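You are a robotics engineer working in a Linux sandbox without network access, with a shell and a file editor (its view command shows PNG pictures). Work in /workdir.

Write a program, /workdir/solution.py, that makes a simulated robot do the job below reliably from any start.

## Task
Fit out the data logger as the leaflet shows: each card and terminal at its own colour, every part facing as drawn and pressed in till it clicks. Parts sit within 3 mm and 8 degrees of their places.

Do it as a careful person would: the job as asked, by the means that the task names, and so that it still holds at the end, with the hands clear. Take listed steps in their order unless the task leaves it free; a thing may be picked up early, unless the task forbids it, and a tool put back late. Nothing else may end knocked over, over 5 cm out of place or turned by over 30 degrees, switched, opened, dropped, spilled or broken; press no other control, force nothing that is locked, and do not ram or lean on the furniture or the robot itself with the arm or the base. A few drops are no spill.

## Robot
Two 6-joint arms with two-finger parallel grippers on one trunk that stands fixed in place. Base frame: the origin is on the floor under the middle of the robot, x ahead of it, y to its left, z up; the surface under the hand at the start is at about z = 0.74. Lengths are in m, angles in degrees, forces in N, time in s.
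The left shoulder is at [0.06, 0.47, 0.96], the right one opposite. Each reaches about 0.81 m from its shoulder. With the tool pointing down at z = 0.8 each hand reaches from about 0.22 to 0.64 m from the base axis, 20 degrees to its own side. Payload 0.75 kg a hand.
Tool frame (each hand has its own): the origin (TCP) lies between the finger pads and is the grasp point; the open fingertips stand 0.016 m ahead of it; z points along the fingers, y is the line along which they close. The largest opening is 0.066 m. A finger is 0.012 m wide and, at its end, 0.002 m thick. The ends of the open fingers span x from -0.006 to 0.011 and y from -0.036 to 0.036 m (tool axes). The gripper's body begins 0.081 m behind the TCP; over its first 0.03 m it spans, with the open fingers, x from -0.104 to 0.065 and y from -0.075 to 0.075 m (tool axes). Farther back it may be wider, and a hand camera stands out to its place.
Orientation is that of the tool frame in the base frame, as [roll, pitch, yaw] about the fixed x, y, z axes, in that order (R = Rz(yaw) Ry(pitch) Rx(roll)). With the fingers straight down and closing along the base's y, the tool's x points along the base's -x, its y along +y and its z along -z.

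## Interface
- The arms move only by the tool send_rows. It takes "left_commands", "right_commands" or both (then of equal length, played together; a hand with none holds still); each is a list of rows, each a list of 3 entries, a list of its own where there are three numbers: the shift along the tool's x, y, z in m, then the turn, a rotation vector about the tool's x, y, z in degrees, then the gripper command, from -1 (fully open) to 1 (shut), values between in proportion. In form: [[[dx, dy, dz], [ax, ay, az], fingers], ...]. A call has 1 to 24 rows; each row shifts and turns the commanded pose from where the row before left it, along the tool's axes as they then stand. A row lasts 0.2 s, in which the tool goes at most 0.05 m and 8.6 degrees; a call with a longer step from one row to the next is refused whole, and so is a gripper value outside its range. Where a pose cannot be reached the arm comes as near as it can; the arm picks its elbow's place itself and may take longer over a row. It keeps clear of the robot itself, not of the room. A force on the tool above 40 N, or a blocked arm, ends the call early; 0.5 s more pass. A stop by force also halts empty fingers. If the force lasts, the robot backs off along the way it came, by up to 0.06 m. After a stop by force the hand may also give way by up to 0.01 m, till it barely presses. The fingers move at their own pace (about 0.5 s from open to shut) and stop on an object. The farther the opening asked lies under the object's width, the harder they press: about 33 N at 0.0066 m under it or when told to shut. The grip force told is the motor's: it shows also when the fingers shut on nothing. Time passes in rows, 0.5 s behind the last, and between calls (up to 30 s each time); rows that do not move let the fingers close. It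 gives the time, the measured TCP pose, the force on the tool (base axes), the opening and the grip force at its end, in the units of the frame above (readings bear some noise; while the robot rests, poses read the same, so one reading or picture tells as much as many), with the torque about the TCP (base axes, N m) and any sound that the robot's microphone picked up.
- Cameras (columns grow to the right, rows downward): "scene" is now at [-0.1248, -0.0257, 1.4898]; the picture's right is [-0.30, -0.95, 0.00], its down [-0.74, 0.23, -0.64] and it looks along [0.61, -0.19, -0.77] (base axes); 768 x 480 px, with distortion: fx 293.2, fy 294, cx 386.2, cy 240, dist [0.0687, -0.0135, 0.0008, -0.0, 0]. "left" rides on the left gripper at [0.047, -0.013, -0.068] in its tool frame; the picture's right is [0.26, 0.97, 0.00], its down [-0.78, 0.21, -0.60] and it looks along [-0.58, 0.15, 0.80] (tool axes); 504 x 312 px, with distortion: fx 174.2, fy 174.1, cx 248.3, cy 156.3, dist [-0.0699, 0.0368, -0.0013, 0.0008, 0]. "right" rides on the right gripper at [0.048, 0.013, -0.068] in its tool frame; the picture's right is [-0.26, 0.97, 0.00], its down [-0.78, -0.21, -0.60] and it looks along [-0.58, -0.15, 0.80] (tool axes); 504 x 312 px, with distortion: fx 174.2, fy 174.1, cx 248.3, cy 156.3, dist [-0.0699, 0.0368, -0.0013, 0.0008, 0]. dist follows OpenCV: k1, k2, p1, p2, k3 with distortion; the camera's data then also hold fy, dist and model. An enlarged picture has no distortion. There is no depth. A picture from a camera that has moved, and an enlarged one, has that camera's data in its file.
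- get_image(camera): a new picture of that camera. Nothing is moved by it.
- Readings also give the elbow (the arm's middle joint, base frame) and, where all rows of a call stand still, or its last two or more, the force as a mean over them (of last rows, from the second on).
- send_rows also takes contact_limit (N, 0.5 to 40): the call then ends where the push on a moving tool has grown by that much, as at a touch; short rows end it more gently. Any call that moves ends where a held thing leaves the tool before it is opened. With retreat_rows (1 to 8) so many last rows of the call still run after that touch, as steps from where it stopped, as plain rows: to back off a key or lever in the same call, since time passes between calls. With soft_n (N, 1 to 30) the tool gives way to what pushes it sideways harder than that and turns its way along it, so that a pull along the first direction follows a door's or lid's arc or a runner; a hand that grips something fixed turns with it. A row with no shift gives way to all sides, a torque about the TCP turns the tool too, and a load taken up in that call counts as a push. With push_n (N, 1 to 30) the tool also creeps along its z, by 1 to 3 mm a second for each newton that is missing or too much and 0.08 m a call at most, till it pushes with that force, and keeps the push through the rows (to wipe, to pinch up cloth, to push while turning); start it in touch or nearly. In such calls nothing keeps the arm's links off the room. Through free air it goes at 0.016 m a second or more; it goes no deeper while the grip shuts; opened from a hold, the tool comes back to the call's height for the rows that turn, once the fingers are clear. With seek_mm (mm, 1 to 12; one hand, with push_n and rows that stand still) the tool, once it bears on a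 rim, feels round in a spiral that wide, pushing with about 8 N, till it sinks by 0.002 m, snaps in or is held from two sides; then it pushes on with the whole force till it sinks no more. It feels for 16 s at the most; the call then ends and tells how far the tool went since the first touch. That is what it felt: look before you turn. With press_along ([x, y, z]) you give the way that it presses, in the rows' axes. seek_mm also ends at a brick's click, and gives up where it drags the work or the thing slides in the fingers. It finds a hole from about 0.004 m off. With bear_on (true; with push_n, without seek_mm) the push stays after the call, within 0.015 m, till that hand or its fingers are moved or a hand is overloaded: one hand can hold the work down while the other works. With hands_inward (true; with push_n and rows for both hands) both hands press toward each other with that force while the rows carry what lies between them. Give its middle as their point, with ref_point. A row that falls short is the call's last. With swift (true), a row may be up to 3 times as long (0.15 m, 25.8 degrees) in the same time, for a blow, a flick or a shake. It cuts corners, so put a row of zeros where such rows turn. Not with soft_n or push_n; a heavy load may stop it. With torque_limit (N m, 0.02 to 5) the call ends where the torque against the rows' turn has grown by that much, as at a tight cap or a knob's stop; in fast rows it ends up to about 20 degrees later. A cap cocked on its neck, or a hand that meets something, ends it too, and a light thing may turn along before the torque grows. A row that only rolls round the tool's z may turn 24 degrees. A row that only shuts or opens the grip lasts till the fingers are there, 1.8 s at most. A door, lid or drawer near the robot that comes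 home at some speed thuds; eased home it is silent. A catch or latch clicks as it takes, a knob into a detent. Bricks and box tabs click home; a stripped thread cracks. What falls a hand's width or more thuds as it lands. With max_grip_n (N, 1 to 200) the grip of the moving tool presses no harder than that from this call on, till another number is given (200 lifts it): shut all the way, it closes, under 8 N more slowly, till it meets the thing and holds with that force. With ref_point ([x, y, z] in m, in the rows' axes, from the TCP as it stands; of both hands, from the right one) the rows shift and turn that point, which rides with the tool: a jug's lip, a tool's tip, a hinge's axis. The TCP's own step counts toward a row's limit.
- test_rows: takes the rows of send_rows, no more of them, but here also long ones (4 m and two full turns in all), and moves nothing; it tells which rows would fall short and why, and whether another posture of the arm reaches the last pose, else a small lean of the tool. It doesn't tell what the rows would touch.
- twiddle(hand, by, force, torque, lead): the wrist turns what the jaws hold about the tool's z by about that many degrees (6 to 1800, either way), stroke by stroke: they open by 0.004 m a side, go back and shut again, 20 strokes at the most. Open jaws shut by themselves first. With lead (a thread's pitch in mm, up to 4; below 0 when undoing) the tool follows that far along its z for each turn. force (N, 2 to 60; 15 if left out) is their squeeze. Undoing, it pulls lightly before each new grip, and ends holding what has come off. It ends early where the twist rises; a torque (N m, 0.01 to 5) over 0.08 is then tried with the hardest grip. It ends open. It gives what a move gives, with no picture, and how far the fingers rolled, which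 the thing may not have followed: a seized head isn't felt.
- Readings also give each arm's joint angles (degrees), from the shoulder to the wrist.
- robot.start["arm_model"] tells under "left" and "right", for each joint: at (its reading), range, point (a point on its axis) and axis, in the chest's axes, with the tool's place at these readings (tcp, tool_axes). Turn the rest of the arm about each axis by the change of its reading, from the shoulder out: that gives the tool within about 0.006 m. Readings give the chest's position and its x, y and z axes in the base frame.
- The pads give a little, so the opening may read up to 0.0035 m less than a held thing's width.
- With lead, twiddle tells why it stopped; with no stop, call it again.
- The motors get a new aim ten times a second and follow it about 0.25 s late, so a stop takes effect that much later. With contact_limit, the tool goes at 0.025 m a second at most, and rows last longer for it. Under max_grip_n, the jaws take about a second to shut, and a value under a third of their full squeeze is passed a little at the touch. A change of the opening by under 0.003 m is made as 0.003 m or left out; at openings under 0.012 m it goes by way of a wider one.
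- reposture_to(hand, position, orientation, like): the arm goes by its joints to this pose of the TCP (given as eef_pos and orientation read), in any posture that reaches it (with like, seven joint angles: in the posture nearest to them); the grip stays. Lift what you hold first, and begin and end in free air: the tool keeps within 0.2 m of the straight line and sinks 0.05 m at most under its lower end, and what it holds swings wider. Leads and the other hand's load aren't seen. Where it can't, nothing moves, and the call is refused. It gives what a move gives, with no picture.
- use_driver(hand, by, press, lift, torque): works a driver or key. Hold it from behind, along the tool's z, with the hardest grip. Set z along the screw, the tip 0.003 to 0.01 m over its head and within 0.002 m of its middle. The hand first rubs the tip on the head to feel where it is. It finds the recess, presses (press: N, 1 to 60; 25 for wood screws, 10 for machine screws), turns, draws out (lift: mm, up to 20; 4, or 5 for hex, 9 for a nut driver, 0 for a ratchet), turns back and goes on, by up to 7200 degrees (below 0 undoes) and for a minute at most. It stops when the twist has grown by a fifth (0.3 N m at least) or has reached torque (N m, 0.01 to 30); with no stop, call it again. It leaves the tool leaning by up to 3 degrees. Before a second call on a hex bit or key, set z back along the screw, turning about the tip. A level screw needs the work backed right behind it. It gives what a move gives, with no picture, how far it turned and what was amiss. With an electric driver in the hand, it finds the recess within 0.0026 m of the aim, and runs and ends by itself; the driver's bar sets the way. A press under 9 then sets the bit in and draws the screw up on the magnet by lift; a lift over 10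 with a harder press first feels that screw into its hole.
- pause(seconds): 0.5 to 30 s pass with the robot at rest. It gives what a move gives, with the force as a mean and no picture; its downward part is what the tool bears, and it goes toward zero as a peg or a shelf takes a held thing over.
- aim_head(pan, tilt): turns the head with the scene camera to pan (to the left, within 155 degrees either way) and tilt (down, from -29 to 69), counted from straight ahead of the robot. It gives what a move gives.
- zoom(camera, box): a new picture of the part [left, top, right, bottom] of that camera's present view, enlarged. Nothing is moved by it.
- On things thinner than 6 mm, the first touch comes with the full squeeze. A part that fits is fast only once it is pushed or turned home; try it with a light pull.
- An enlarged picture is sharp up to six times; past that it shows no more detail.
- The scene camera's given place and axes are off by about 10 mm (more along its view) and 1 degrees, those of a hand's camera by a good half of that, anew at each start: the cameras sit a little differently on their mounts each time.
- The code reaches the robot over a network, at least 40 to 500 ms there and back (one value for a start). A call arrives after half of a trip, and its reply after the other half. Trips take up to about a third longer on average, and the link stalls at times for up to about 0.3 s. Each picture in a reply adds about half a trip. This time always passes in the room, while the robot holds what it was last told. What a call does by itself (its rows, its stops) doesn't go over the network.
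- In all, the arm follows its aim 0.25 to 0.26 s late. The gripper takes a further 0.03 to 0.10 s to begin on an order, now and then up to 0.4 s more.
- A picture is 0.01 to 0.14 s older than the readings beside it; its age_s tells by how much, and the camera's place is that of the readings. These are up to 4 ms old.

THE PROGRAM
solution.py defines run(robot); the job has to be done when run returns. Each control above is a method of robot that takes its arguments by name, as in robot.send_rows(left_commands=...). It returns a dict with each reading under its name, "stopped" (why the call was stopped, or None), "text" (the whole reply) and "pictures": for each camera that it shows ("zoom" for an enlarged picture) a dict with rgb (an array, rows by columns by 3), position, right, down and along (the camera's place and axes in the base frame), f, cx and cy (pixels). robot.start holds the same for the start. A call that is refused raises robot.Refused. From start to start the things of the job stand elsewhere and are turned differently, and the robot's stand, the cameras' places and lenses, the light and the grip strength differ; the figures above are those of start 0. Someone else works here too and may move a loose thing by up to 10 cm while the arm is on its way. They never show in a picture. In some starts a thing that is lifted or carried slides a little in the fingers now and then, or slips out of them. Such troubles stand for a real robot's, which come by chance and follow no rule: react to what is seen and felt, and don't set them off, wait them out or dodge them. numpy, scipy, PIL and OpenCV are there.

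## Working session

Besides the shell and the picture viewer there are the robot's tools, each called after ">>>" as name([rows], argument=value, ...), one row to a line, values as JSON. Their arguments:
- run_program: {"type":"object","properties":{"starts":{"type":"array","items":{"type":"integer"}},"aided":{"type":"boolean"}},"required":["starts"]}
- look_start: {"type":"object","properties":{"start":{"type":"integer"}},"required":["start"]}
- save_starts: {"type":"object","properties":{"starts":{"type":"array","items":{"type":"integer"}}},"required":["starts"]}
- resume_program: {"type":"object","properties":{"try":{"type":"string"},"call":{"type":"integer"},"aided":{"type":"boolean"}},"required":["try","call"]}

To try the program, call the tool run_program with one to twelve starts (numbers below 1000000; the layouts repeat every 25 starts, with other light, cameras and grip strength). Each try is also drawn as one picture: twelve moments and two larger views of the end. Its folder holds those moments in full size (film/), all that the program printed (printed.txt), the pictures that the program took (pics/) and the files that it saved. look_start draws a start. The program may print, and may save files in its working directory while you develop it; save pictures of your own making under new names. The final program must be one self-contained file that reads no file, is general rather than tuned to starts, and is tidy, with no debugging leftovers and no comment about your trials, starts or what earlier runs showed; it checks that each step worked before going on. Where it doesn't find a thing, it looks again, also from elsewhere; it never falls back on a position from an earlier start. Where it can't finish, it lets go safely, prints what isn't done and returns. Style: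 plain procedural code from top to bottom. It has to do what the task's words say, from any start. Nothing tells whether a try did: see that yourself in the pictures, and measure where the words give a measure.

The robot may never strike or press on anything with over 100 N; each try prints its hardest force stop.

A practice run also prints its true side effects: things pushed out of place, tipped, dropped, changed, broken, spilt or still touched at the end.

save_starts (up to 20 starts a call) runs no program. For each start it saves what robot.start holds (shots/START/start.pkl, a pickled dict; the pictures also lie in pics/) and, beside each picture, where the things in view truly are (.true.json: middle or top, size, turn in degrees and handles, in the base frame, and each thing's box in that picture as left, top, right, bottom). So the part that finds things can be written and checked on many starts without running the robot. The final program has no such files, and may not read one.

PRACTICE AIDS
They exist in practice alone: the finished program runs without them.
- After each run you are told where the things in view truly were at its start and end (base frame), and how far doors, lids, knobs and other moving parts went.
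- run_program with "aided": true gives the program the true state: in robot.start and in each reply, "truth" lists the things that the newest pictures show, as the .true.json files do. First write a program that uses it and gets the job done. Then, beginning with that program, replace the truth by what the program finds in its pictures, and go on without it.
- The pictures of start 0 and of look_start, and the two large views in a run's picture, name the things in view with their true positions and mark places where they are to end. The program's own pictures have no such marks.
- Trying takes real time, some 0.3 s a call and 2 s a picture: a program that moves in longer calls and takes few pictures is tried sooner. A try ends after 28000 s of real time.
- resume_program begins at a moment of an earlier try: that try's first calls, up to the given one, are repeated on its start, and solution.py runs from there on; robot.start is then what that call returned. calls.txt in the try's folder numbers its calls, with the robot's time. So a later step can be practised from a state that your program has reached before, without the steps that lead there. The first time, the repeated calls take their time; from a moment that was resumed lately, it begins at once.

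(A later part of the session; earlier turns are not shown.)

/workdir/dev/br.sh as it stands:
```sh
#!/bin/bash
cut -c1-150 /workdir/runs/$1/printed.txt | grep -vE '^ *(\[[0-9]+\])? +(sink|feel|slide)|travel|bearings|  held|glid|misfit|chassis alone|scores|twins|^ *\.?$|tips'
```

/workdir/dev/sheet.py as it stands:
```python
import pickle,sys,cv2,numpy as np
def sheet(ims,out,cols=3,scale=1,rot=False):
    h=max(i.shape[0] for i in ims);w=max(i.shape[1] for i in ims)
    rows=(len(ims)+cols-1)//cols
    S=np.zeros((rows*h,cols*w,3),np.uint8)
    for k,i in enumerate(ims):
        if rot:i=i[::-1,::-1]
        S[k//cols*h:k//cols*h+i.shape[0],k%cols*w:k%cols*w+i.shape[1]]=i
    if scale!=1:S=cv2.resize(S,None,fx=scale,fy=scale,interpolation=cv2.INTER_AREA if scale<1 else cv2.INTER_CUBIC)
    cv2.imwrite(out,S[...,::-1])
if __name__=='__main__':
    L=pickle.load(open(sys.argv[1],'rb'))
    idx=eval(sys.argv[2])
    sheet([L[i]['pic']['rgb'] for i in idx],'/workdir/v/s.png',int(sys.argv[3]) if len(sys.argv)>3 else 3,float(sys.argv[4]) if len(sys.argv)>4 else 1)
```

```bash
cd /workdir; dev/br.sh 039_start28 | head -70; cat src/b_things.py
```

```text
  mount left [-1.9  3.  -4.3] [0.94 0.94 0.94]
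  mount right [-4.2  0.7 -7. ] [0.89 0.89 0.89]
 [0] [1]  chassis [543.7 -23.5 771.9] [-0.1 -0.8  1.2] 0.63
  found memory card 0.65 [528.3 199.  795.8] [ 0. -0.  1.] True inf
  found two way terminal 0.76 [ 450.  -231.   754.4] [ 81. -60.  82.] False 3.0
  found power card 0.7 [528.5 158.8 796.2] [ 0. -0.  1.] True inf
  found three way terminal 0.69 [ 419.4 -195.7  754.5] [ -9. -90.  -8.] False 12.4
  found input card 0.67 [529.2 118.8 796.3] [-0.  0.  1.] True inf
  found radio module 0.73 [677.6 -47.9 752.1] [-0.  0. 95.] False inf
  found processor card 0.72 [527.3 239.  795.8] [-0. -0.  1.] True inf
  found card retainer 0.69 [ 595.1 -279.1  753.6] [  0.  -1. -61.] False inf
  found four way terminal 0.72 [ 429.1 -314.5  754.2] [ 36. -85.  37.] False 0.0
  found radio module 0.74 [677.5 -47.9 752.3] [-0.  0. 95.] False inf
  plan radio module 20.2 11.3 (0, -32) [330. -60. 740.]
 [86]  seen [ 1.8 -3.4  1.5  0.2 -2.5  0.7] [0.65] 0.46
  at grip [ 1.5  1.5 10.7] [-1.   1.2  0. ]
  width 17.0
  found radio module 0.72 [677.6 -47.8 752.3] [-1. -1. 95.] False inf
  plan radio module 21.3 12.5 (15, -20) [330. -60. 740.]
 [91]  seen [-1.2 -1.5 -1.2  1.7 -0.3 -0.1] [0.51] 0.26
  at grip [-0.9 -0.4 -4.2] [ 0.5  0.4 -1.2]
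  width 0.0
  found radio module 0.56 [687.6 -47.2 754.3] [31. 35. 86.] False inf
  plan radio module inf inf (0, 0) home
== memory card
-- call 92 cpu 101
  found memory card 0.64 [528.4 199.1 795.5] [-0. -0.  1.] True inf
  plan memory card 11.3 1.5 (0, 0) [556.  11. 776.]
 [149]  seen [-1.1 -0.3  2.7  0.2  0.4 -0.1] [0.81] 0.81
  at grip [0.1 0.5 0.3] [0.5 0.4 0.4]
  gripped 12.9 of 14
  slid 29.8 of 27.7 effort 0 [ 2.5 -3.1 -3.7] [ 0.6 -0.7]
  sunk to [0.8 0.6] [-0.3 -2.4  1.3]
-- call 162 cpu 105
  found memory card 0.64 [548.2  11.2 820.7] [-0. -2.  1.] True inf
  plan memory card 2.3 1.2 (0, 0) home
 [169]  seen [ 1.8 -0.   0.1  0.5  0.4 -0.1] [0.76] 0.77
  at grip [-0.6 -0.2 -1. ] [-0.3  0.6 -0.6]
  gripped 12.8 of 14
  slid 28.2 of 27.7 effort 0 [ 3.2  2.7 -4.1] [ 0.4 -0.6]
  heard snap
  sunk to [1.  1.1] [-1.7  0.3  9. ]
== input card
-- call 255 cpu 111
  found input card 0.67 [529.1 118.8 796.4] [-0.  0.  1.] True inf
  plan input card 12.1 0.9 (0, 0) [555.  39. 776.]
 [186]  seen [ 0.  -0.7  2.  -0.1  0.2 -0.1] [0.77] 0.74
  at grip [-0.1  0.1 -0.4] [0.5 0.3 0.3]
  gripped 12.9 of 14
  slid 27.9 of 27.7 effort 0 [ 1.7 -2.7 -4.2] [-0.2 -0.5]
  sunk to [ 0.9 -2.6] [-2.1  1.9  2.1]
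-- call 320 cpu 116
  found input card 0.62 [547.9  38.4 818.6] [1. 1. 1.] True inf
  plan input card 4.7 2.2 (0, 0) home
 [202]  seen [ 0.6 -0.4  0.7  0.1 -2.  -0.3] [0.71] 0.67
  at grip [-0.6 -0.4 -2.5] [-1.1  0.8 -0.9]
  gripped 12.9 of 14
  slid 36.6 of 27.7 effort 0 [ 0.5  1.5 -3.1] [1.4 0.3]
  heard snap
  sunk to [ 1.8 -0. ] [-7.  -4.   9.7]
== processor card
-- call 408 cpu 121
  found processor card 0.73 [527.5 239.1 795.7] [-0. -0.  1.] True inf
  plan processor card 5.8 2.0 (0, 0) home
 [219]  seen [-0.5 -0.5  1.5 -0.1 -0.3  0.3] [0.75] 0.77
  at grip [-0.3 -0.5 -0.7] [0.1 0.3 0.2]
  gripped 12.9 of 14
  slid 27.7 of 27.7 effort 0 [ 3.1 -3.6 -4.6] [ 0.7 -0.1]
  sunk to [1.  4.9] [-3.8  1.3  8.7]
  heard snap
# ---------------------------------------------------------------- the things of the job
# The chassis' frame has its origin on the jig under the middle of the chassis, x to the rear and y to the left.

TABLE = 740.0
JIG = 8.0
BOARD = 21.6
TIP = np.array([2.6, 0, 16])  # the middle of the fingertips in the tool's frame
PADS = np.array([2.6, 0, 9])  # where the fingers bear on what they hold
SLOTS = {'power card': 62, 'processor card': 34, 'input card': 6, 'memory card': -22}
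RACK = (142, 182, 222, 262)
SOCKETS = {'two way terminal': (2, 62), 'three way terminal': (3, 18), 'four way terminal': (4, -34)}
# The logarithms of red and of blue against green, beside those of the grey jig.
TINTS = {'table': (-0.27, 0.23), 'power card': (0.95, 0), 'processor card': (0.23, 0.65), 'input card': (-0.68, -0.38),
         'memory card': (0.2, -1.1), 'card retainer': (0.02, -0.04), 'radio module': (-0.52, 0.5),
         'two way terminal': (0.6, -0.75), 'three way terminal': (-0.57, -0.54), 'four way terminal': (0, -0.02)}


def fixture_shapes():
    """The jig with its rack, and the empty chassis on it."""
    shapes = [box(-128, 111.5, -300, 300, -JIG, 0, 10), box(-68, 68, -100, 100, 0, 20, 5),
              box(-65, 65, -96.5, 96.5, 20, BOARD, 4), box(-47, -37, -81, -71, BOARD, 23)]
    rim = [box(-72.5, -69.5, -104.4, 104.4, 0, 4.2), box(-69.5, 69.5, -104.4, -101.4, 0, 4.2)]
    shapes += rim + moved(rim, spin(2, 180))
    shapes += [mark(circle(x, y, BOARD, 2.4)) for x in (-59, 59) for y in (-91, 91)]
    for y in SLOTS.values():
        shapes += [box(-29, -21, y - 8, y + 8, BOARD, 22.6)] + pocket(30, y, 15.5, 1.3, 3, BOARD, 28.6, 1.2)
        shapes += pocket(20, y, 35.25, 1.3, 4, BOARD, 51.7, 2, 4.75)
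    for y in RACK:
        shapes += pocket(0, y, 35.25, 1.3, 4, 0, 22, 2, 4.75)
    for y in (86, -46):
        shapes += [rod(44, y, 5, BOARD, 82.1), loft(circle(44, y, 82.1, 2.5), circle(44, y, 88.3, 2.5),
                                                    circle(44, y, 89.3, 1.5))]
    for ways, y in SOCKETS.values():
        shapes += pocket(-50, y, 6.4, 3.75 * ways + 0.4, 2, BOARD, 29.3, 1)
    return shapes + pocket(28, -76, 15.4, 10.4, 2, BOARD, 26.8, 1)


def grips_across(axis, width, points, cost=0.0):
    """Tool poses in a part's frame that close along one of its axes with the fingertips at one of the points."""
    across = (spin(2, 90), np.eye(4), spin(0, 90))[axis]
    return [(shift(*p) @ across @ spin(1, angle) @ spin(2, flip) @ shift(*-TIP), width, cost)
            for p in points for angle in range(0, 360, 6) for flip in (0, 180)]


def resting(shapes, middle, up):
    """The pose in which a part lies on the plane z = 0 with that side up and its middle over the origin."""
    T = pose(Rotation.align_vectors([[0, 0, 1]], [unit(np.array(up, float))])[0].as_matrix()) @ shift(*-middle)
    return shift(z=-min(apply(T, s['corners'])[:, 2].min() for s in shapes)) @ T


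def make_part(name, shapes, middle, homes, depth, grips, ups, presses, catch=(0, 0, -1000)):
    """The first of the shapes has the part's colour. homes: where it may end. depth: how far it goes in. ups: the
    sides that can lie up. presses: where a finger presses it home. catch: where a push must aim not to wedge it.
    rough: the shapes by which it is looked for. twins: the turns that leave those the same, and that only its holes
    tell apart."""
    middle = np.array(middle, float)
    return dict(name=name, shapes=shapes, middle=middle, homes=homes, depth=depth, presses=presses, catch=catch,
                grips=np.array([g[0] for g in grips]), widths=np.array([g[1] for g in grips]),
                costs=np.array([g[2] for g in grips]), rests=[resting(shapes, middle, up) for up in ups],
                corners=np.concatenate([s['corners'] for s in shapes] + [[middle]]), rough=shapes, twins=[np.eye(4)],
                T=None, lodged=False, done=False, votes=[], margin=np.inf)


def make_card(name):
    shapes = [pebble(-28, 4, -7, 7, 56, 74, 2), box(-35, 35, -0.8, 0.8, 5.4, 60), box(-5, 25, -0.8, 0.8, 0, 5.4),
              mark(ring(-25.5, 1.5, -4, 4, 74.1))]
    grips = [grip for grip in grips_across(1, 14, [(-1, 0, 62)]) if grip[0][0, 2] > 0.1]
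    grips += grips_across(1, 14, [(-8, 0, 62)], 0.4) + grips_across(1, 14, [(-18, 0, 62)], 1.5)
    grips += grips_across(0, 32, [(-12, 0, 66)], 3.0)
    grips = [(G, width, cost + (G[2, 0] < 0)) for G, width, cost in grips]  # the camera sees it better from above
    return make_part(name, shapes, (-4, 0, 48), [shift(20, SLOTS[name], BOARD)], 24.7, grips,
                     [(0, 1, 0.1), (0, -1, 0.1)], [(-3, 0, 74)], (10, 0, 5))


def make_retainer():
    holes = [mark(circle(0, y, 10, 2.7)) for y in (-66, 66)]
    shapes = [box(-7, 7, -73, 73, 0, 10, 3)] + holes + moved(holes, shift(z=10) @ spin(1, 180))
    turns = [np.eye(4)] + [shift(z=5) @ spin(axis, 180) @ shift(z=-5) for axis in range(3)]
    grips = sum((grips_across(0, 14, [(0, y, 5)], (y / 45) ** 2) for y in (-66, -54, -40, -20, 0, 20, 40, 54, 66)), [])
    return make_part('card retainer', shapes, (0, 0, 5), [shift(44, 20, 82.1) @ T for T in turns], 7.2, grips,
                     [(0, 0, 1), (1, 0, 0)], [(0, 0, 10), (0, -50, 10), (0, 50, 10)])


def make_radio():
    antenna = loft(circle(11, 0, 24.2, 2.9), circle(11, 0, 25.7, 3.9), circle(11, 0, 47, 3.9), circle(11, 0, 48.5, 2.9))
    shapes = [pebble(-18, 18, -12, 12, 7.3, 19.4, 2), box(-15, 15, -10, 10, 0, 7.3), box(-14, 4, -9, 9, 19.4, 20.4),
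              rod(11, 0, 2.9, 19.4, 24.2), antenna]
    grips = grips_across(0, 36, [(0, 0, 12.5)]) + grips_across(1, 24, [(0, 0, 12.5)])
    grips += grips_across(2, 20.4, [(-6, 0, 10.2)], 1.0)
    grips += [(shift(11, 0, z) @ spin(2, a) @ G, width, cost) for z in (35, 43) for a in range(0, 180, 10)
              for G, width, cost in grips_across(0, 8, [(0, 0, 0)], 5.0) if G[2, 2] < -0.3]
    return make_part('radio module', shapes, (0, 0, 12), [shift(28, -76, BOARD)], 5.2, grips,
                     [(0, 0, 1), (0, 1, 0), (0, -1, 0), (1, 0, 0), (-1, 0, 0)], [(-4, 0, 20.4)])


def make_terminal(name):
    ways, y = SOCKETS[name]
    w = 3.75 * ways
    shapes = [loft(ring(-5.3, 5.3, 0.7 - w, w - 0.7, 0), ring(-6, 6, -w, w, 0.7), ring(-6, 6, -w, w, 20)),
              box(-4, 6, -w, w, 20, 23)]
    for s in shapes:
        real = (s['edges'][:, :2, 2] != 20).any(1) | (s['edges'][:, :2, 0] < 0).all(1)
        s.update(edges=s['edges'][real], sharp=s['sharp'][real])
    holes = []
    for place in 7.5 * np.arange(ways) - w + 3.75:
        holes += [mark(circle(1, place, 23, 2.65))] + moved([mark(ring(10.8, 14.1, place - 1.5, place + 1.5, 6))], spin(1, -90))
    grips = grips_across(1, 2 * w, [(0, 0, 14)]) + grips_across(0, 12, [(0, 0, 14)], 0.5)
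    grips += grips_across(2, 23, [(0.5, 0, 11.5)], 0.5)
    part = make_part(name, shapes + holes, (0, 0, 11.5), [shift(-50, y, BOARD)], 7.7, grips,
                     [(0, 0, 1), (1, 0, 0), (0, 1, 0)], [(1, 0, 23)])
    turns = [spin(0, a) @ spin(2, b) for a in range(0, 360, 90 if ways == 3 else 180) for b in (0, 180)]
    return dict(part, rough=[box(-6, 6, -w, w, 0, 23)], holes=holes, twins=shift(z=11.5) @ turns @ shift(z=-11.5))


FIXTURE = fixture_shapes()
PRINT = [mark(ring(-124.2 - d, 108.2 + d, -296.5 - d, 296.5 + d, 0, 6)) for d in (-0.8, 0.8)]  # the jig's border
PRINT += [mark(circle(-117, y, 0, 3)) for y in range(-66, 67, 2)]  # and its lettering
RETAINER = make_retainer()
PARTS = [make_card(name) for name in reversed(SLOTS)] + [RETAINER, make_radio()]
PARTS += [make_terminal(name) for name in SOCKETS]
CARD_PLACES = np.array([shift(y=y) for y in RACK] + [shift(20, y, BOARD + 6) for y in SLOTS.values()])  # unclicked
WORLD = {'chassis': None, 'scene': np.eye(4), 'clicks': 0}


def standing_shapes(but=None):
    """In the chassis' frame: the fixture and those parts that stand in it."""
    shapes = list(FIXTURE)
    for part in PARTS:
        if part is not but and part['lodged']:
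            shapes += moved(part['shapes'], inv(WORLD['chassis']) @ part['T'])
    return shapes


def loose_shapes(but=None):
    return [s for part in PARTS if part is not but and part['T'] is not None and not part['lodged']
            for s in moved(part['shapes'], part['T'])]
```

View /workdir/runs/039_start28/film.png

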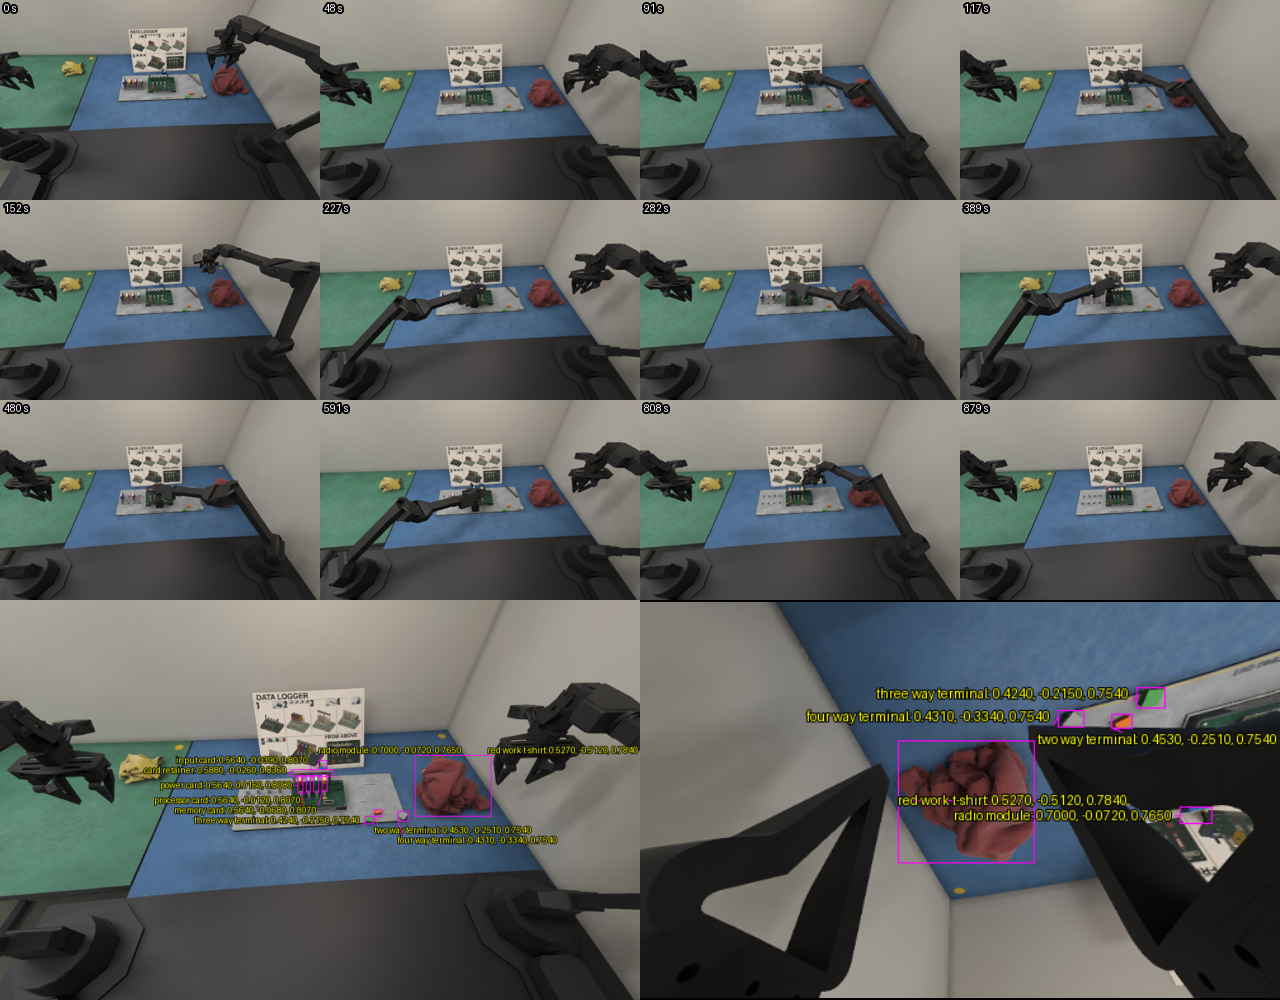

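```bash
cd /workdir; sed -n 1,140p runs/039_start28/printed.txt | cut -c1-200 | grep -n -A60 "plan radio" | head -90; ls runs | grep -E "_start3$"
```

```text
35:  plan radio module 20.2 11.3 (0, -32) [330. -60. 740.]
36-    right tips [11.  0. 43.] closing [-1.  0.  0.] along [ 0.66  0.06 -0.75] [ 0.    0.67 -0.74] x up 0.67
37-  travel right [  31.   61.   45.    8.   24. -141.] lift [0. 0. 0. 0.] short 0.0
38- [86]  seen [ 1.8 -3.4  1.5  0.2 -2.5  0.7] [0.65] 0.46
39-    sink [ 1.7 10.4] [-1.3  1.1 10.4] [-1.   2.5  0.7] [-10.1  -4.9   2.5] [-0.2 -0.4 -1.  -0.2 -0.6  0.3]
40-    sink [1.3 2.1] [0.7 1.1 2.1] [-1.   1.8  0.6] [-6.  -3.4  1.8] [-0.1 -0.7 -0.7 -0.4 -0.4  0.6]
41-    sink [1.3 2.1] [1.  0.8 2.1] [-0.7  1.8  0.4] [-5.2 -3.8  0.4] [-0.  -0.6 -0.8 -0.5  0.2  0.6]
42-    sink [0.9 1.3] [0.5 0.7 1.3] [-1.   2.   0.4] [-2.8 -1.9 -0.1] [-0.  -0.7 -0.6 -0.8  0.1  0.8]
43-    sink [1.4 1.1] [ 1.2 -0.7  1.1] [-1.2  2.  -0. ] [-5.  -3.   0.6] [-0.  -0.7 -0.6  0.2  0.  -0.3]
44-    sink [1.4 0.9] [ 1.2 -0.8  0.9] [-1.2  2.  -0. ] [-4.3 -2.4  1.2] [ 0.  -0.7 -0.6  0.1  0.1 -0.2]
45-    sink [0.8 0. ] [ 0.5 -0.7  0. ] [-1.5  2.1  0.3] [-6.7 -3.6  0.9] [ 0.1 -0.7 -0.6 -0.4 -0.   0.6]
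46-    sink [ 0.8 -0.1] [ 0.5 -0.7 -0.1] [-1.5  2.1  0.3] [-6.3 -2.7  1.2] [ 0.2 -0.7 -0.6 -0.5 -0.3  0.8]
47-    sink [ 1.1 -0.1] [ 0.7 -0.9 -0.1] [-1.3  2.2 -0.3] [-2.8 -1.9  0.8] [ 0.2 -0.7 -0.5  0.2 -0.4 -0.3]
48-    sink [1.  1.2] [0.9 0.3 1.2] [-1.   1.7  0.1] [1.8 0.9 1.2] [ 0.2 -0.5 -0.8 -0.6  0.3  0.6]
49-    sink [ 0.6 -0.9] [-0.1 -0.6 -0.9] [-1.3  2.3 -0. ] [-3.3 -2.   1.4] [ 0.2 -0.6 -0.7 -0.4 -0.2  0.3]
50-    sink [0.9 0.4] [ 0.9 -0.1  0.4] [-1.2  1.9 -0. ] [-1.9 -1.8  0.9] [ 0.2 -0.6 -0.6 -0.2 -0.2  0.1]
51-    sink [ 0.1 -0.7] [ 0.   0.1 -0.7] [-1.6  2.   0.3] [-3.2 -1.7  0.7] [ 0.2 -0.7 -0.5 -0.5 -0.2  0.8]
52-    sink [ 0.3 -0.8] [ 0.   0.3 -0.8] [-1.5  2.   0.3] [-6.4 -4.   0.9] [ 0.2 -0.7 -0.5 -0.6 -0.4  1. ]
53-    sink [ 0.7 -0.3] [ 0.4 -0.5 -0.3] [-1.3  2.2 -0.3] [-5.1 -3.8  1.4] [ 0.2 -0.6 -0.5  0.3 -0.4 -0.3]
54-    sink [1.1 0.7] [0.7 0.9 0.7] [-1.1  1.6  0.1] [1.4 0.3 1.1] [ 0.2 -0.5 -0.7 -0.5  0.2  0.7]
55-    sink [ 0.7 10.4] [-0.7 -0.1 10.4] [-1.5  2.3  0.1] [-9.8 -6.5  1.8] [ 0.2 -0.7 -0.5 -0.4 -0.5  0.6]
56-    sink [0.6 9.3] [-0.2  0.6  9.3] [-1.3  1.9  0.2] [-7.2 -5.1  4.4] [ 0.1 -0.4 -0.6 -0.4 -0.5  0.7]
57-    sink [ 1.7 10.6] [ 1.2  1.2 10.6] [-1.2  1.4 -0.1] [-10.   -6.9   7.4] [ 0.  -0.1 -0.3  0.5 -0.7 -0.1]
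58-    sink [ 2.1 13.2] [ 1.5  1.5 13.2] [-1.   1.2  0. ] [-2.5 -3.4 11.7] [-0.  -0.  -0.4  0.1  0.   0.3]
59-  at grip [ 1.5  1.5 10.7] [-1.   1.2  0. ]
60-  width 17.0
61-  glid 40 [-0.5 -1.1 37. ] [-0.4  0.4  0.1] 46.0
62-  travel right [ -8. -20. 116.   4.  85.  -5.] lift [0. 0. 0. 0.] short 0.0
63- [87] [88]  scores radio module [0.72]
64-  found radio module 0.72 [677.6 -47.8 752.3] [-1. -1. 95.] False inf
65:  plan radio module 21.3 12.5 (15, -20) [330. -60. 740.]
66-    right tips [11.  0. 43.] closing [-1.  0.  0.] along [ 0.68  0.05 -0.73] [ 0.    0.67 -0.74] x up 0.69
67-  travel right [  31.   62.   43.   13.   28. -165.] lift [0. 0. 0. 0.] short 0.0
68- [90]  bearings right [ 0.3 -3.6  3.3  0.3 -1.6  0.6] 0.64 prior [3.9 5.  4.4 0.7 0.9 0.9]
69- [91]  seen [-1.2 -1.5 -1.2  1.7 -0.3 -0.1] [0.51] 0.26
70-    sink [2.1 8.7] [-0.2  2.1  8.7] [-1.6  1.3 -0.7] [3.3 2.3 0.9] [-0.2 -0.6 -0.4  0.2 -0.3 -0.2]
71-    sink [2.1 4.4] [1.1 1.7 4.4] [-1.  -0.  -0.6] [2.8 1.2 1.2] [-0.2 -0.7  0.   0.2 -0.2  0.1]
72-    sink [ 0.5 -0.3] [-0.4  0.3 -0.3] [-0.7  0.6 -0.8] [3.1 1.7 0.6] [-0.2 -0.8 -0.2  0.1 -0.1 -0.2]
73-    sink [ 0.5 14.3] [-0.1 -0.5 14.3] [-0.9  0.3 -0.5] [-3.9 -1.1  1.9] [-0.2 -0.5 -0.2  0.4 -0.6 -0.2]
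74-    sink [1.1 9. ] [ 0.  -1.1  9. ] [-0.8  0.4 -0.5] [-5.5 -3.   2.5] [-0.1 -0.6  0.   0.4 -0.9 -0.2]
75-    sink [1.8 8.2] [1.6 0.8 8.2] [-0.1 -0.3 -0.5] [2.  1.2 1.5] [-0.  -0.6  0.1  0.1 -0.4  0.1]
76-    sink [0.4 3.9] [-0.   0.4  3.9] [-0.1 -0.2 -0.4] [2.2 2.2 2. ] [-0.1 -0.5 -0.3 -0.6  0.   0.7]
77-    sink [ 1.1 -1.5] [-1.  -0.6 -1.5] [-0.3  0.2 -0.6] [-4.1 -1.8  1.8] [-0.2 -0.5 -0.4  0.1 -0.3 -0. ]
78-    sink [0.6 1. ] [-0.3 -0.5  1. ] [ 0.2  0.3 -1.1] [-1.  -0.9  1.9] [-0.1 -0.5 -0.3  0.7 -0.3 -0.7]
79-    sink [0.9 1.8] [-0.3  0.8  1.8] [ 0.7  0.1 -0.9] [0.8 1.2 1.6] [-0.  -0.4 -0.4 -0.6 -0.1  0.8]
80-    sink [ 0.9 -1.7] [-0.9 -0.4 -1.7] [ 0.5  0.4 -1.2] [-5.9 -3.9  2.6] [-0.2 -0.5 -0.5  0.2 -0.1 -0.2]
81-  at grip [-0.9 -0.4 -4.2] [ 0.5  0.4 -1.2]
82-  width 0.0
83-  glid 40 [-0.1 -0.1 -0.2] [ 0.   0.1 -0. ] 49.0
84-  travel right [ -9. -21. 117.   5.  85.  -7.] lift [0. 0. 0. 0.] short 0.0
85- [92] [93]  scores radio module [0.28]
86-  scores radio module [0.35 0.23 0.38 0.46 0.37 0.3  0.34 0.41 0.51 0.24 0.32]
87-  scores radio module [0.54 0.45 0.4  0.33 0.39 0.56 0.41 0.27 0.31 0.41]
88-  found radio module 0.56 [687.6 -47.2 754.3] [31. 35. 86.] False inf
89:  plan radio module inf inf (0, 0) home
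90-== memory card
91--- call 92 cpu 101
92- [145] [146]  scores memory card [0.64]
93-  found memory card 0.64 [528.4 199.1 795.5] [-0. -0.  1.] True inf
94-  plan memory card 11.3 1.5 (0, 0) [556.  11. 776.]
95-    left tips [-8.  0. 62.] closing [ 0. -1.  0.] along [ 0.81  0.02 -0.59] [ 0.81  0.02 -0.59] x up 0.81
96-  travel left [ 46.  32. 103. -91.  36. -62.] lift [ 0.  0. -5.  0.] short 0.0
97- [148]  bearings left [ 0.6 -3.2 -0.1 -1.1 -0.4 -0.9] 0.63 prior [3.7 3.5 4.4 0.9 1.  0.9]
98- [149]  seen [-1.1 -0.3  2.7  0.2  0.4 -0.1] [0.81] 0.81
99-    sink [ 1.2 15.6] [ 1.1  0.3 15.6] [0.2 0.1 0.4] [-1.8  0.7  1.7] [-0.1 -0.3 -0.5  0.2  0.  -0.4]
100-    sink [1.2 5.3] [0.1 1.2 5.3] [0.6 0.6 0.4] [-2.8  1.8  1.9] [-0.  -0.4 -0.5 -0.2 -0.1  0. ]
101-    sink [0.8 1.5] [0.  0.8 1.5] [0.5 0.6 0.4] [-1.4  2.4  2.6] [ 0.  -0.4 -0.4 -0.4 -0.2  0.2]
102-    sink [0.5 1.6] [0.4 0.4 1.6] [0.4 0.5 0.4] [-1.7  1.6  2.2] [ 0.1 -0.3 -0.4 -0.5 -0.2  0.4]
103-    sink [0.6 0. ] [0.2 0.6 0. ] [0.5 0.6 0.4] [-1.1  1.9  2. ] [ 0.1 -0.3 -0.4 -0.6  0.   0.6]
104-    sink [ 1.8 12.6] [ 0.2 -1.8 12.6] [-0.   0.3  0.3] [-0.1 -0.1  2. ] [-0.  -0.4 -0.4  0.1 -0.1 -0.4]
105-    sink [1.9 9.8] [-0.  -1.9  9.8] [0.2 0.3 0. ] [-0.6  0.   2. ] [-0.1 -0.2 -0.4  0.2  0.1 -0.2]
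106-    sink [0.9 5.6] [ 0.2 -0.9  5.6] [0.1 0.4 0.2] [-1.3  1.3  2.3] [-0.1 -0.2 -0.4  0.4  0.3 -0.5]
107-    sink [ 1.6 -0.3] [-0.7  1.5 -0.3] [0.5 0.8 0.6] [-1.8  2.7  1.5] [-0.1 -0.4 -0.4 -0.3  0.1  0.1]
108-    sink [0.5 0.3] [0.1 0.5 0.3] [0.5 0.4 0.4] [-1.4  1.9  2.4] [-0.  -0.4 -0.4 -0.3 -0.2  0.1]
109-  at grip [0.1 0.5 0.3] [0.5 0.4 0.4]
110-  gripped 12.9 of 14
111-    slide 0.0 [-0.2 -0.2  3.5] [0.  0.1 0.2] [ 2.3 -2.7 -4.3]
112-    slide 0 [ 0.5 -0.6  6.8] [-0.1  0.   0.1] [ 4.  -3.5 -4.5]
113-    slide 0 [ 0.5 -0.6 10.6] [-0.2 -0.   0.1] [ 2.9 -2.9 -5.1]
114-    slide 0 [ 0.5 -0.5 15.2] [-0.2 -0.1  0.2] [ 2.3 -2.9 -3.8]
115-    slide 0 [ 1.  -0.8 20.9] [-0.4 -0.3  0.2] [ 4.1 -3.7 -4.5]
116-    slide 0 [ 0.7 -0.6 26.3] [-0.3 -0.3  0.1] [ 4.5 -3.2 -3.5]
117-    slide 0 [ 0.6 -0.7 29.8] [-0.3 -0.2  0.2] [ 2.5 -3.1 -3.7]
118-  slid 29.8 of 27.7 effort 0 [ 2.5 -3.1 -3.7] [ 0.6 -0.7]
119-  glid 15 [-0.7  0.4 16.8] [-0.3  0.1  0.2] 103.0
120- [150]  held [-0.3  0.   0.1 -0.7  0.4 -0.3] 0.73
121- [151]  held [-0.4  0.1  0.3 -0.8  0.7 -0.5] 0.76
122-  travel left [  58.   58.   42.  -56.   58. -102.] lift [ -5.   0. -11.   0.] short 0.0
123- [152]  bearings left [ 2.  -0.2  1.2  0.   0.1  0.2] 0.64 prior [3.9 3.2 4.8 0.8 0.8 0.8]
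124-  chassis alone [-0.5 -0.1  0.1 -0.  -0.2  0. ]
020_start3
025_start3
026_start3
027_start3
```

```bash
cd /workdir; cat src/d_arms.py
```

```text
# ---------------------------------------------------------------- the arms

SIDE = {'left': 1, 'right': -1}
LOW = np.array([-175, -104, 12, -175, 0, -175])
HIGH = np.array([175, 70, 178, 175, 126, 175])
SAG = np.array([0, -1.1, -0.45, 0, 0, 0])  # how far the command must lead each joint against its weight
STICTION = np.array([0.04, 0.6, 0.2, 0.0, 0.05, 0.0])  # and how much farther to set it going
STIFFNESS = np.array([5.5, 5.1, 4.8, 1.1, 2.3, 0.7])  # N m a degree
ARMS = {hand: dict(grip=-1.0, slack=np.zeros(6), adrift=True, held=None, error=np.zeros(9),
                   doubt=np.diag(np.square([1.5, 1.5, 2, 2.5, 2.5, 2.5, 10, 10, 5]))) for hand in SIDE}


def frames(hand, q):
    """The frames of the six joints and of the tool, for one set of joint angles or many."""
    q, s = np.asarray(q, float), SIDE[hand]
    waist = shift(60, 470 * s, 960) @ spin(2, -s * q[..., 0])
    shoulder = waist @ spin(1, q[..., 1])
    elbow = shoulder @ shift(60, 0, 300) @ spin(1, q[..., 2])
    forearm = elbow @ shift(z=300) @ spin(2, -s * q[..., 3])
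    wrist = forearm @ spin(1, q[..., 4])
    roll = wrist @ spin(2, -s * q[..., 5])
    return waist, shoulder, elbow, forearm, wrist, roll, roll @ shift(z=199.7)


def jacobian(hand, point=(0, 0, 0)):
    """The shift of a point of the tool, and the tool's turn, for each degree of each joint."""
    F, s = frames(hand, ARMS[hand]['q'] + ARMS[hand]['error'][:6]), SIDE[hand]
    axes = np.array([-s * F[k][:3, 2] if k in (0, 3, 5) else F[k][:3, 1] for k in range(6)])
    levers = np.array([apply(F[6], point) - F[k][:3, 3] for k in range(6)])
    return np.r_[np.radians(np.cross(axes, levers)).T, axes.T]


def solve_joints(hand, T):
    """The joint angles that put an ideal arm's tool at T; where that is too far, the arm is stretched."""
    s = SIDE[hand]
    d = T[..., :3, 3] - 199.7 * T[..., :3, 2] - [60, 470 * s, 960]
    upper, offset = np.hypot(60, 300), np.arctan2(60, 300)
    cosine = ((d ** 2).sum(-1) - upper ** 2 - 300 ** 2) / (600 * upper)
    bend = np.arccos(cosine.clip(-1, 1))
    lift = np.arctan2(np.hypot(d[..., 0], d[..., 1]), d[..., 2])
    lift = lift - np.arctan2(300 * np.sin(bend), upper + 300 * np.cos(bend))
    heading = np.arctan2(d[..., 1], d[..., 0])
    R = spin(1, -np.degrees(lift + bend)) @ spin(2, -np.degrees(heading)) @ T
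    return np.degrees(np.stack([-s * heading, lift - offset, bend + offset, -s * np.arctan2(R[..., 1, 2], R[..., 0, 2]),
                                np.arccos(R[..., 2, 2].clip(-1, 1)), -s * np.arctan2(R[..., 2, 1], -R[..., 2, 0])], -1))


def tool_at(hand, q):
    """Where the tool truly is when the joints read q, by what the hand's camera has shown of the arm's errors."""
    error = ARMS[hand]['error']
    return shift(*error[6:]) @ frames(hand, q + error[:6])[6]


def joints_for(hand, T):
    """What the joints read when the tool truly is at T."""
    error = ARMS[hand]['error']
    q = solve_joints(hand, shift(*-error[6:]) @ T) - error[:6]
    return (q + 180) % 360 - 180


def tool_now(hand):
    return tool_at(hand, ARMS[hand]['q'])


def tool_doubt(hand):
    """How the tool's true pose hangs on the arm's errors, and how uncertain it therefore is."""
    J = np.c_[jacobian(hand), np.eye(6)[:, :3]]
    return J, J @ ARMS[hand]['doubt'] @ J.T + doubt([0.3, 0.3, 0.3, 0.1, 0.1, 0.1])


def leaning(heading, lean, flip=0):
    """The tool pointing down and leaning toward the heading; with a flip of 180 its camera is on the upper side."""
    return spin(2, heading) @ spin(1, 180 - np.asarray(lean, float)) @ spin(2, flip)


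def note_reply(reply):
    """Takes in the readings. The farther an arm has gone, the less its known errors hold."""
    drift = np.diag(np.square([0.02, 0.03, 0.04, 0.07, 0.06, 0.07, 0.1, 0.1, 0.1]))
    for hand, arm in ARMS.items():
        turn = Rotation.from_euler('xyz', reply[hand + '_orientation'], degrees=True).as_matrix()
        T = pose(turn, np.array(reply[hand + '_eef_pos']) * 1000)
        q = solve_joints(hand, T)
        way = min(np.abs(q - arm.get('q', q)).max(), 40.0)
        arm.update(read=T, q=q, width=reply[hand + '_gripper_width'] * 1000, force=np.array(reply[hand + '_force']))
        if np.trace(tool_doubt(hand)[1][:3, :3]) < 36:
            arm['doubt'] = arm['doubt'] + drift * way
    WORLD['clicks'] += 'snap' in str(reply.get('heard'))
    if reply.get('heard'): print('  heard', reply['heard'])  #D
    return reply


def slack_for(hand, q, step, slack=0.0):
    """How far the command must lead the joints at q for that step. The shoulder sticks the more the more it lifts."""
    F = frames(hand, q)
    lifting = max(norm((F[4] - F[0])[:2, 3]) - 270, 0) / 385
    return np.clip(slack + 8 * step, -STICTION - [0, lifting, 0, 0, 0, 0], STICTION)


def jump(robot, hand, q):
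    """Goes by the joints to q, which also makes the commanded pose known; or by rows. Tells whether it got there.

    A stretched arm is raised slowly, since the shoulder's friction would read as a large force."""
    arm = ARMS[hand]
    slack = slack_for(hand, q, q - arm['q'])
    if max(q[2], arm['q'][2]) < 54 and q[1] < arm['q'][1] - 3 and not arm['adrift']:
        if not send(robot, hand, [q + SAG + slack], 10):
            return False
    T = frames(hand, np.maximum(q + SAG + slack, LOW + 4))[6]
    angles = Rotation.from_matrix(T[:3, :3]).as_euler('xyz', degrees=True)
    try:
        reply = note_reply(robot.reposture_to(hand=hand, position=(T[:3, 3] / 1000).tolist(),
                                              orientation=angles.tolist(), like=np.insert(q, 2, 0).tolist()))
    except robot.Refused:
        print('  refused', hand, arm['q'].round(), q.round(), sys.exc_info()[1])  #D
        arm['slack'] = slack
        return not arm['adrift'] and send(robot, hand, [q + SAG + slack], 25)
    arm.update(aim=T, slack=slack, adrift=bool(reply['stopped']) or np.abs(q - arm['q'])[:3].max() > 4)
    if arm['adrift']: print('  jump stop', hand, q.round(), (q - arm['q']).round(1), arm['force'], reply['stopped'])  #D
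    return not arm['adrift']


def anchor(robot, hand):
    """After a stop, which leaves the commanded pose unknown, commands the arm to stay where it is."""
    arm = ARMS[hand]
    if arm['adrift'] and not jump(robot, hand, arm['q']):
        arm.update(aim=arm['read'], adrift=False)


def between(hand, a, b, pace):
    """Joint angles from a to b, a left out, so close that the tool goes less than pace and 7.5 degrees at a time."""
    T = frames(hand, np.linspace(a, b, 21))[6]
    D = inv(T[:-1]) @ T[1:]
    count = 20 * max(norm(D[:, :3, 3], axis=1).max() / pace, norm(turn_of(D), axis=1).max() / 7.5)
    return np.linspace(a, b, int(count) + 2)[1:]


def send(robot, hand, commands, pace=6.0, hold=1):
    """Commands the joints through these angles, by rows in whole tenths of a mm. Tells whether the arm kept up."""
    arm, rows = ARMS[hand], []
    for q in commands:
        for T in frames(hand, between(hand, solve_joints(hand, arm['aim']), np.maximum(q, LOW + 4), pace))[6]:
            step = inv(arm['aim']) @ T
            step[:3, 3] = step[:3, 3].round(1)
            rows.append([(step[:3, 3] / 1000).tolist(), turn_of(step).tolist(), arm['grip']])
            arm['aim'] = arm['aim'] @ step
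    rows += [[[0, 0, 0], [0, 0, 0], arm['grip']]] * hold
    for k in range(0, len(rows), 24):
        reply = note_reply(robot.send_rows(**{hand + '_commands': rows[k:k + 24]}))
        if reply['stopped']:
            break
    JOINTS.append((hand, sys._getframe(1).f_code.co_name, sys._getframe(2).f_code.co_name, CALLS[0], len(rows), solve_joints(hand, arm['aim']), arm['q'], arm['force'], arm['held'] is not None, reply[hand + '_torque'], reply[hand + '_joint angles'], reply['t'], rows))  #D
    arm['adrift'] = bool(reply['stopped']) or np.abs(solve_joints(hand, arm['aim']) - arm['q'])[:3].max() > 6
    if arm['adrift']: print('  stop', hand, arm['force'], (solve_joints(hand, arm['aim']) - arm['q']).round(1), reply['stopped'])  #D
    return not arm['adrift']


def glide(robot, hand, height):
    """Takes the tool straight up through free air, as far as the arm can follow."""
    anchor(robot, hand)
    arm, commands = ARMS[hand], []
    last = arm['q']
    for z in np.arange(5, height + 1, 5):
        q = joints_for(hand, shift(z=z) @ tool_now(hand))
        if np.abs(q - last).max() > 30 or (q < LOW + 6).any() or (q > HIGH + 10).any():
            break
        arm['slack'] = slack_for(hand, q, q - last, arm['slack'])
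        commands.append(q + SAG + arm['slack'])
        last = q
    start = tool_now(hand)  #D
    send(robot, hand, commands, 8)
    print('  glid', height, (apply(tool_now(hand), TIP) - apply(start, TIP)).round(1), turn_of(tool_now(hand) @ inv(start)).round(1), arm['q'][2].round())  #D


def steer(robot, hand, T, points):
    """One small step that takes the points, which ride with the tool, toward their places at T.

    Shoulder and elbow stick when they turn back, so the other joints stand in for them where they can."""
    anchor(robot, hand)
    arm, now, middle = ARMS[hand], tool_now(hand), np.mean(points, 0)
    x = np.r_[apply(T, middle) - apply(now, middle), turn_of(T @ inv(now))] * [0.6, 0.6, 1, 0.6, 0.6, 0.6]
    fineness = 1 / np.array([0.3, 0.3, 0.6] + [18 / max(norm(points - middle, axis=1).max(), 30)] * 3)
    A, b = jacobian(hand, middle) * fineness[:, None], x * fineness
    command, options = solve_joints(hand, arm['aim']), []
    arm['slack'][1] = min(arm['slack'][1], (command - arm['q'] - SAG)[1] + 0.3)
    for free in ([1, 1, 1, 1, 1, 1], [1, 0, 1, 1, 1, 1], [1, 1, 0, 1, 1, 1], [1, 0, 0, 1, 1, 1]):
        step = np.linalg.solve((A * free).T @ (A * free) + 0.2 * np.eye(6), (A * free).T @ b)
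        options.append((((A @ step - b) ** 2).sum() + 5 * (step[1] < 0) + 5 * (step[2] * arm['slack'][2] < 0), step))
    step = min(options, key=first_of)[1]
    step = step / max(np.abs(step).max() / 4, 1)
    before, arm['slack'] = arm['slack'], slack_for(hand, arm['q'], step, arm['slack'])
    return send(robot, hand, [command + step + arm['slack'] - before])


def gap_to(hand, T, points):
    """How far the points that ride with the tool are off their plumb lines at T at worst, and how high the lowest is."""
    gaps = apply(tool_now(hand), points) - apply(T, points)
    return norm(gaps[:, :2], axis=1).max(), gaps[:, 2].min()


def bearing(hand):
    """Whether something pushes the tool up with more than the joints' friction would feign."""
    return ARMS[hand]['force'][2] > 4.5


def sink(robot, hand, T, points, pace):
    """Lowers the points that ride with the tool to their places at T, or till it bears. Gives the height that is left."""
    behind, allowed = 0.0, 0.7
    for _ in range(50):
        off, high = gap_to(hand, T, points)
        off = max(off, norm(turn_of(T @ inv(tool_now(hand)))) - 0.6)
        if high < -1.5 or max(off, high) < allowed or behind > (1.5 if bearing(hand) else 10):
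            break
        step = np.clip(high - off, 0.3, pace) * (high > -0.5)
        if not steer(robot, hand, shift(z=high - step) @ T, points):
            break
        gone = high - gap_to(hand, T, points)[1]
        trace('sink', hand, T, points)  #D
        behind = 0.0 if gone > max(step / 2, 0.5) else behind + step - gone
        allowed += 0.07 * (high < 2)
    return gap_to(hand, T, points)[1]


def feel(robot, hand, T, points):
    """Lowers the points to their places at T. Where they bear on a rim, it leads them round in a widening spiral."""
    touches = 0
    for _ in range(25):
        high = gap_to(hand, T, points)[1]
        touches += bearing(hand)
        if high < 0.5 or touches > 12:
            break
        aside = circle(0, 0, 0, np.clip(touches / 4 - 0.5, 0, 2))[3 * touches % 16]
        if not steer(robot, hand, shift(*aside) @ shift(z=high - (0.2 if bearing(hand) else 1.8)) @ T, points):
            break
        trace('feel', hand, T, points)  #D


def relax(robot, hand):
    """Takes the load off the joints, so that the tool stays where it is when it lets go."""
    anchor(robot, hand)
    arm = ARMS[hand]
    arm['slack'] = np.zeros(6)
    send(robot, hand, [arm['q'] + SAG])


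def slide(robot, hand, way, limit, point, shake=0.0, slant=(0, 0)):
    """Moves the tool up or down its plumb line by way, or till something clicks or withstands a force of limit.

    A command beyond an obstacle would push the soft arm aside. So where the tool is held up, each joint is wound up
    for its share of a push at the point, along that line or by slant aside of it, while a smaller force circles round
    to shake the part free. Tells whether it went all the way."""
    anchor(robot, hand)
    arm, start, clicks, up = ARMS[hand], tool_now(hand), WORLD['clicks'], np.sign(way)
    arm['slack'] = slack_for(hand, arm['q'], joints_for(hand, shift(z=3 * up) @ start) - arm['q'])
    round_about = np.r_[circle(0, 0, 0, 1)[::2], [[1, 0, 0], [0, 0, 0]]]
    gone, moved_by, effort = 0.0, 2.0 * (up > 0), 0.0
    for _ in range(45):
        if gone > abs(way) - 1 or effort > limit or WORLD['clicks'] > clicks or norm(arm['force']) > 34:
            break
        step = np.clip(moved_by + 1, 0.5, min(3, abs(way) - gone))
        forces = effort * unit(np.r_[slant, up])[None]
        if shake and moved_by < 1 and effort < 22:
            forces = forces + min(shake * effort, 4) * round_about
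        q = joints_for(hand, shift(z=up * (gone + step)) @ start) + SAG + arm['slack']
        if not send(robot, hand, q + np.degrees(forces @ jacobian(hand, point)[:3]) / 1000 / STIFFNESS):
            break
        moved_by = up * (apply(tool_now(hand), point) - apply(start, point))[2] - gone
        if VERBOSE: print('    slide', round(effort, 1), (apply(tool_now(hand), point) - apply(start, point)).round(1), turn_of(tool_now(hand) @ inv(start)).round(1), arm['force'])  #D
        gone += moved_by
        effort = max(effort + min(3 - 1.3 * moved_by, 3.5), 0)
    print('  slid', round(up * gone, 1), 'of', round(way, 1), 'effort', round(effort, 1), arm['force'], (apply(tool_now(hand), point) - apply(start, point))[:2].round(1))  #D
    relax(robot, hand)
    return gone > abs(way) - 1


def tow(robot, hand, way):
    """Takes the tool, which bears on something, that way along the table. The soft arm has to be led well beyond."""
    arm, start = ARMS[hand], tool_now(hand)
    lead = solve_joints(hand, arm['aim']) - arm['q']
    for ahead in np.arange(20, norm(way) + 41, 10):
        kept_up = send(robot, hand, [joints_for(hand, shift(*ahead * unit(way) - [0, 0, 2]) @ start) + lead], 4)
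        print('    tow', ahead, (tool_now(hand) - start)[:3, 3].round(1), arm['force'])  #D
        if not kept_up or (tool_now(hand) - start)[:3, 3] @ unit(way) > norm(way) - 5:
            break
    relax(robot, hand)


def set_fingers(robot, hand, opening):
    """Opens the fingers to that width, or shuts them with 0. Gives the width that they have come to."""
    anchor(robot, hand)
    ARMS[hand]['grip'] = float(np.clip(1 - opening / 33, -1, 1))
    send(robot, hand, [], hold=4)
    return ARMS[hand]['width']


def finger_shapes(width):
    """The fingers, each a wedge on a thick root, so far as they hide things from their hand's camera."""
    wedge, root = ((-27, 19, 4, 28, -40), (-3.3, 8.3, -0.5, 2.6, 16.7)), ((-28, 34, 7, 26, -60), (-27, 26, 6, 26, -42))
    return [loft(*[ring(x0, x1, *sorted([s * (width / 2 + inner), s * (width / 2 + outer)]), z)
                   for x0, x1, inner, outer, z in piece]) for piece in (wedge, root) for s in (-1, 1)]


def finger_outline(width):
    """The fingers' edges as their own hand's camera sees them."""
    edge = np.array([[13.7, 15.5, -15], [7.5, 1.76, 16], [7.5, 0, 16], [-2.3, 0, 16], [-18.8, 4.5, -30]])
    return [line(((edge + [0, width / 2, 0]) * [1, s, 1])[::s], (1, 0, 0)) for s in (-1, 1)]
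```

```bash
cd /workdir; for r in 025 026 027; do echo == $r; dev/br.sh ${r}_start3 | grep -A14 "plan radio" | head -42; done; grep -n -A3 "plan radio" runs/027_start3/printed.txt | head -20; cat dev/show.py
```

```text
== 025
== 026
== 027
  plan radio module 19.8 11.1 (0, -32) [ 340. -150.  740.]
 [87]  seen [ 1.3 -2.2  1.1 -0.2 -2.3  0.4] [0.74] 0.53
  at grip [ 2.3  0.3 10.4] [-0.7  0.8  0.3]
  width 16.9
  found radio module 0.74 [685.3 -74.4 752.1] [-1. -0. 94.] False inf
  plan radio module 21.6 13.0 (0, -32) [ 340. -150.  740.]
 [91]  seen [ 1.  -1.3  1.   0.  -1.8  0.8] [0.76] 0.59
  at grip [ 0.7 -0.9 -2.5] [-0.9  1.5  0.3]
  gripped 9.2 of 8.0
  refused right [  30.   61.   40.   14.   31. -149.] [ 32.  33.  83.  41.  32. -38.] it found no way there; nothing moved
  down [2.1 3.4] [-3.3 -2.3  9.1]
== memory card
-- call 109 cpu 65
  found memory card 0.65 [539.8 175.1 796.3] [-0.  0.  0.] True inf
  plan memory card 11.5 0.9 (0, 0) [564.  15. 776.]
 [98]  seen [ 0.5  0.1  1.6  0.3 -0.7 -0. ] [0.74] 0.73
  at grip [-1.   0.9 -1.9] [0.9 1.3 0.8]
  gripped 12.9 of 14
  slid 27.3 of 27.7 effort 3.5 [ 3.  -2.4 -4.8] [-0.2 -1.4]
  sunk to [ 0.3 -0.3] [-1.   0.1  1.1]
--
  plan radio module 0.5 0.1 (0, 0) home
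 [186]  seen [-3.3  4.1  0.8  1.5  1.   0.8] [0.72] 0.74
  at grip [0.5 0.7 0.8] [-0.1  0.2 -0. ]
  gripped 22.8 of 24.0
  sunk to [0.9 2.3] [-7.6 -4.3  4.7]
  heard snap
  slid -1.6 of -10.3 effort 13.0 [-1.9 -1.2 15.3] [-0.6  0.4]
== two way terminal
-- call 819 cpu 98
  found two way terminal 0.74 [ 454.7 -253.2  754.4] [ 80. -61.  81.] False 8.6
  plan two way terminal 10.2 3.2 (15, 0) [330. -60. 740.]
 [197]  seen [-2.8 -2.  -2.  -0.3  0.2  0.4] [0.73] 0.5
  at grip [-0.   0.3 -0.8] [-0.1  0.3  0.1]
  gripped 13.9 of 15.0
  down [1.3 1.8] [-1.  -2.3  6.5]
35:  plan radio module 19.8 11.1 (0, -32) [ 340. -150.  740.]
36-    right tips [11.  0. 43.] closing [-1.  0.  0.] along [ 0.66  0.05 -0.75] [ 0.    0.67 -0.74] x up 0.66
37-  travel right [  31.   61.   47.   10.   24. -143.] lift [0. 0. 0. 0.] short 0
38- [87]  seen [ 1.3 -2.2  1.1 -0.2 -2.3  0.4] [0.74] 0.53
--
52:  plan radio module 21.6 13.0 (0, -32) [ 340. -150.  740.]
53-    right tips [11.  0. 43.] closing [-1.  0.  0.] along [ 0.6   0.04 -0.8 ] [ 0.    0.59 -0.81] x up 0.6
54-  travel right [  30.   63.   40.   16.   32. -148.] lift [0. 0. 0. 0.] short 0
55- [91]  seen [ 1.  -1.3  1.   0.  -1.8  0.8] [0.76] 0.59
--
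782:  plan radio module 0.5 0.1 (0, 0) home
783-    right tips [ 0.  0. 12.] closing [ 0. -1.  0.] along [-0.31 -0.   -0.95] [ 0.31  0.   -0.95] x up 0.31
784-  travel right [41. 34. 90. 18. 70. 35.] lift [0. 0. 0. 0.] short 0
785- [186]  seen [-3.3  4.1  0.8  1.5  1.   0.8] [0.72] 0.74
import pickle,sys,glob,cv2,numpy as np
from sheet import sheet
def load(run):
    r,_,s=str(run).partition(':')
    d=pickle.load(open(sorted(glob.glob(f'/workdir/runs/{int(r):03d}_start{s or "*"}/log.pkl'))[0],'rb'))
    for v in d['VIEWS'].values():v['rgb']=cv2.imdecode(v['rgb'],1)
    return d
def tile(d,i,scale=1.0,first=False):
    l=d['LOG'][i];out=[]
    for v in l['views']:
        im=d['VIEWS'][v['id']]['rgb'];s=scale*504/im.shape[1]*1.3
        im=cv2.resize(im,None,fx=s,fy=s,interpolation=cv2.INTER_CUBIC)
        for key,col in(('uv0',(0,255,255)),('uv',(255,0,255)))[0 if first else 1:]:
            for u,w in (v[key]+.5)*s-.5:cv2.circle(im,(int(u*16),int(w*16)),10,col,-1,cv2.LINE_AA,4)
        cv2.putText(im,f"{i} {l['by']} {l['r']['score']:.2f}",(4,16),0,.5,(255,255,0),1,cv2.LINE_AA);out.append(im)
    return out
if __name__=='__main__':
    d=load(sys.argv[1]);idx=eval(sys.argv[2]);cols=int(sys.argv[3]) if len(sys.argv)>3 else 3
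    sheet(sum((tile(d,i,float(sys.argv[4]) if len(sys.argv)>4 else 1,len(sys.argv)>5) for i in idx),[]),'/workdir/v/s.png',cols)
```

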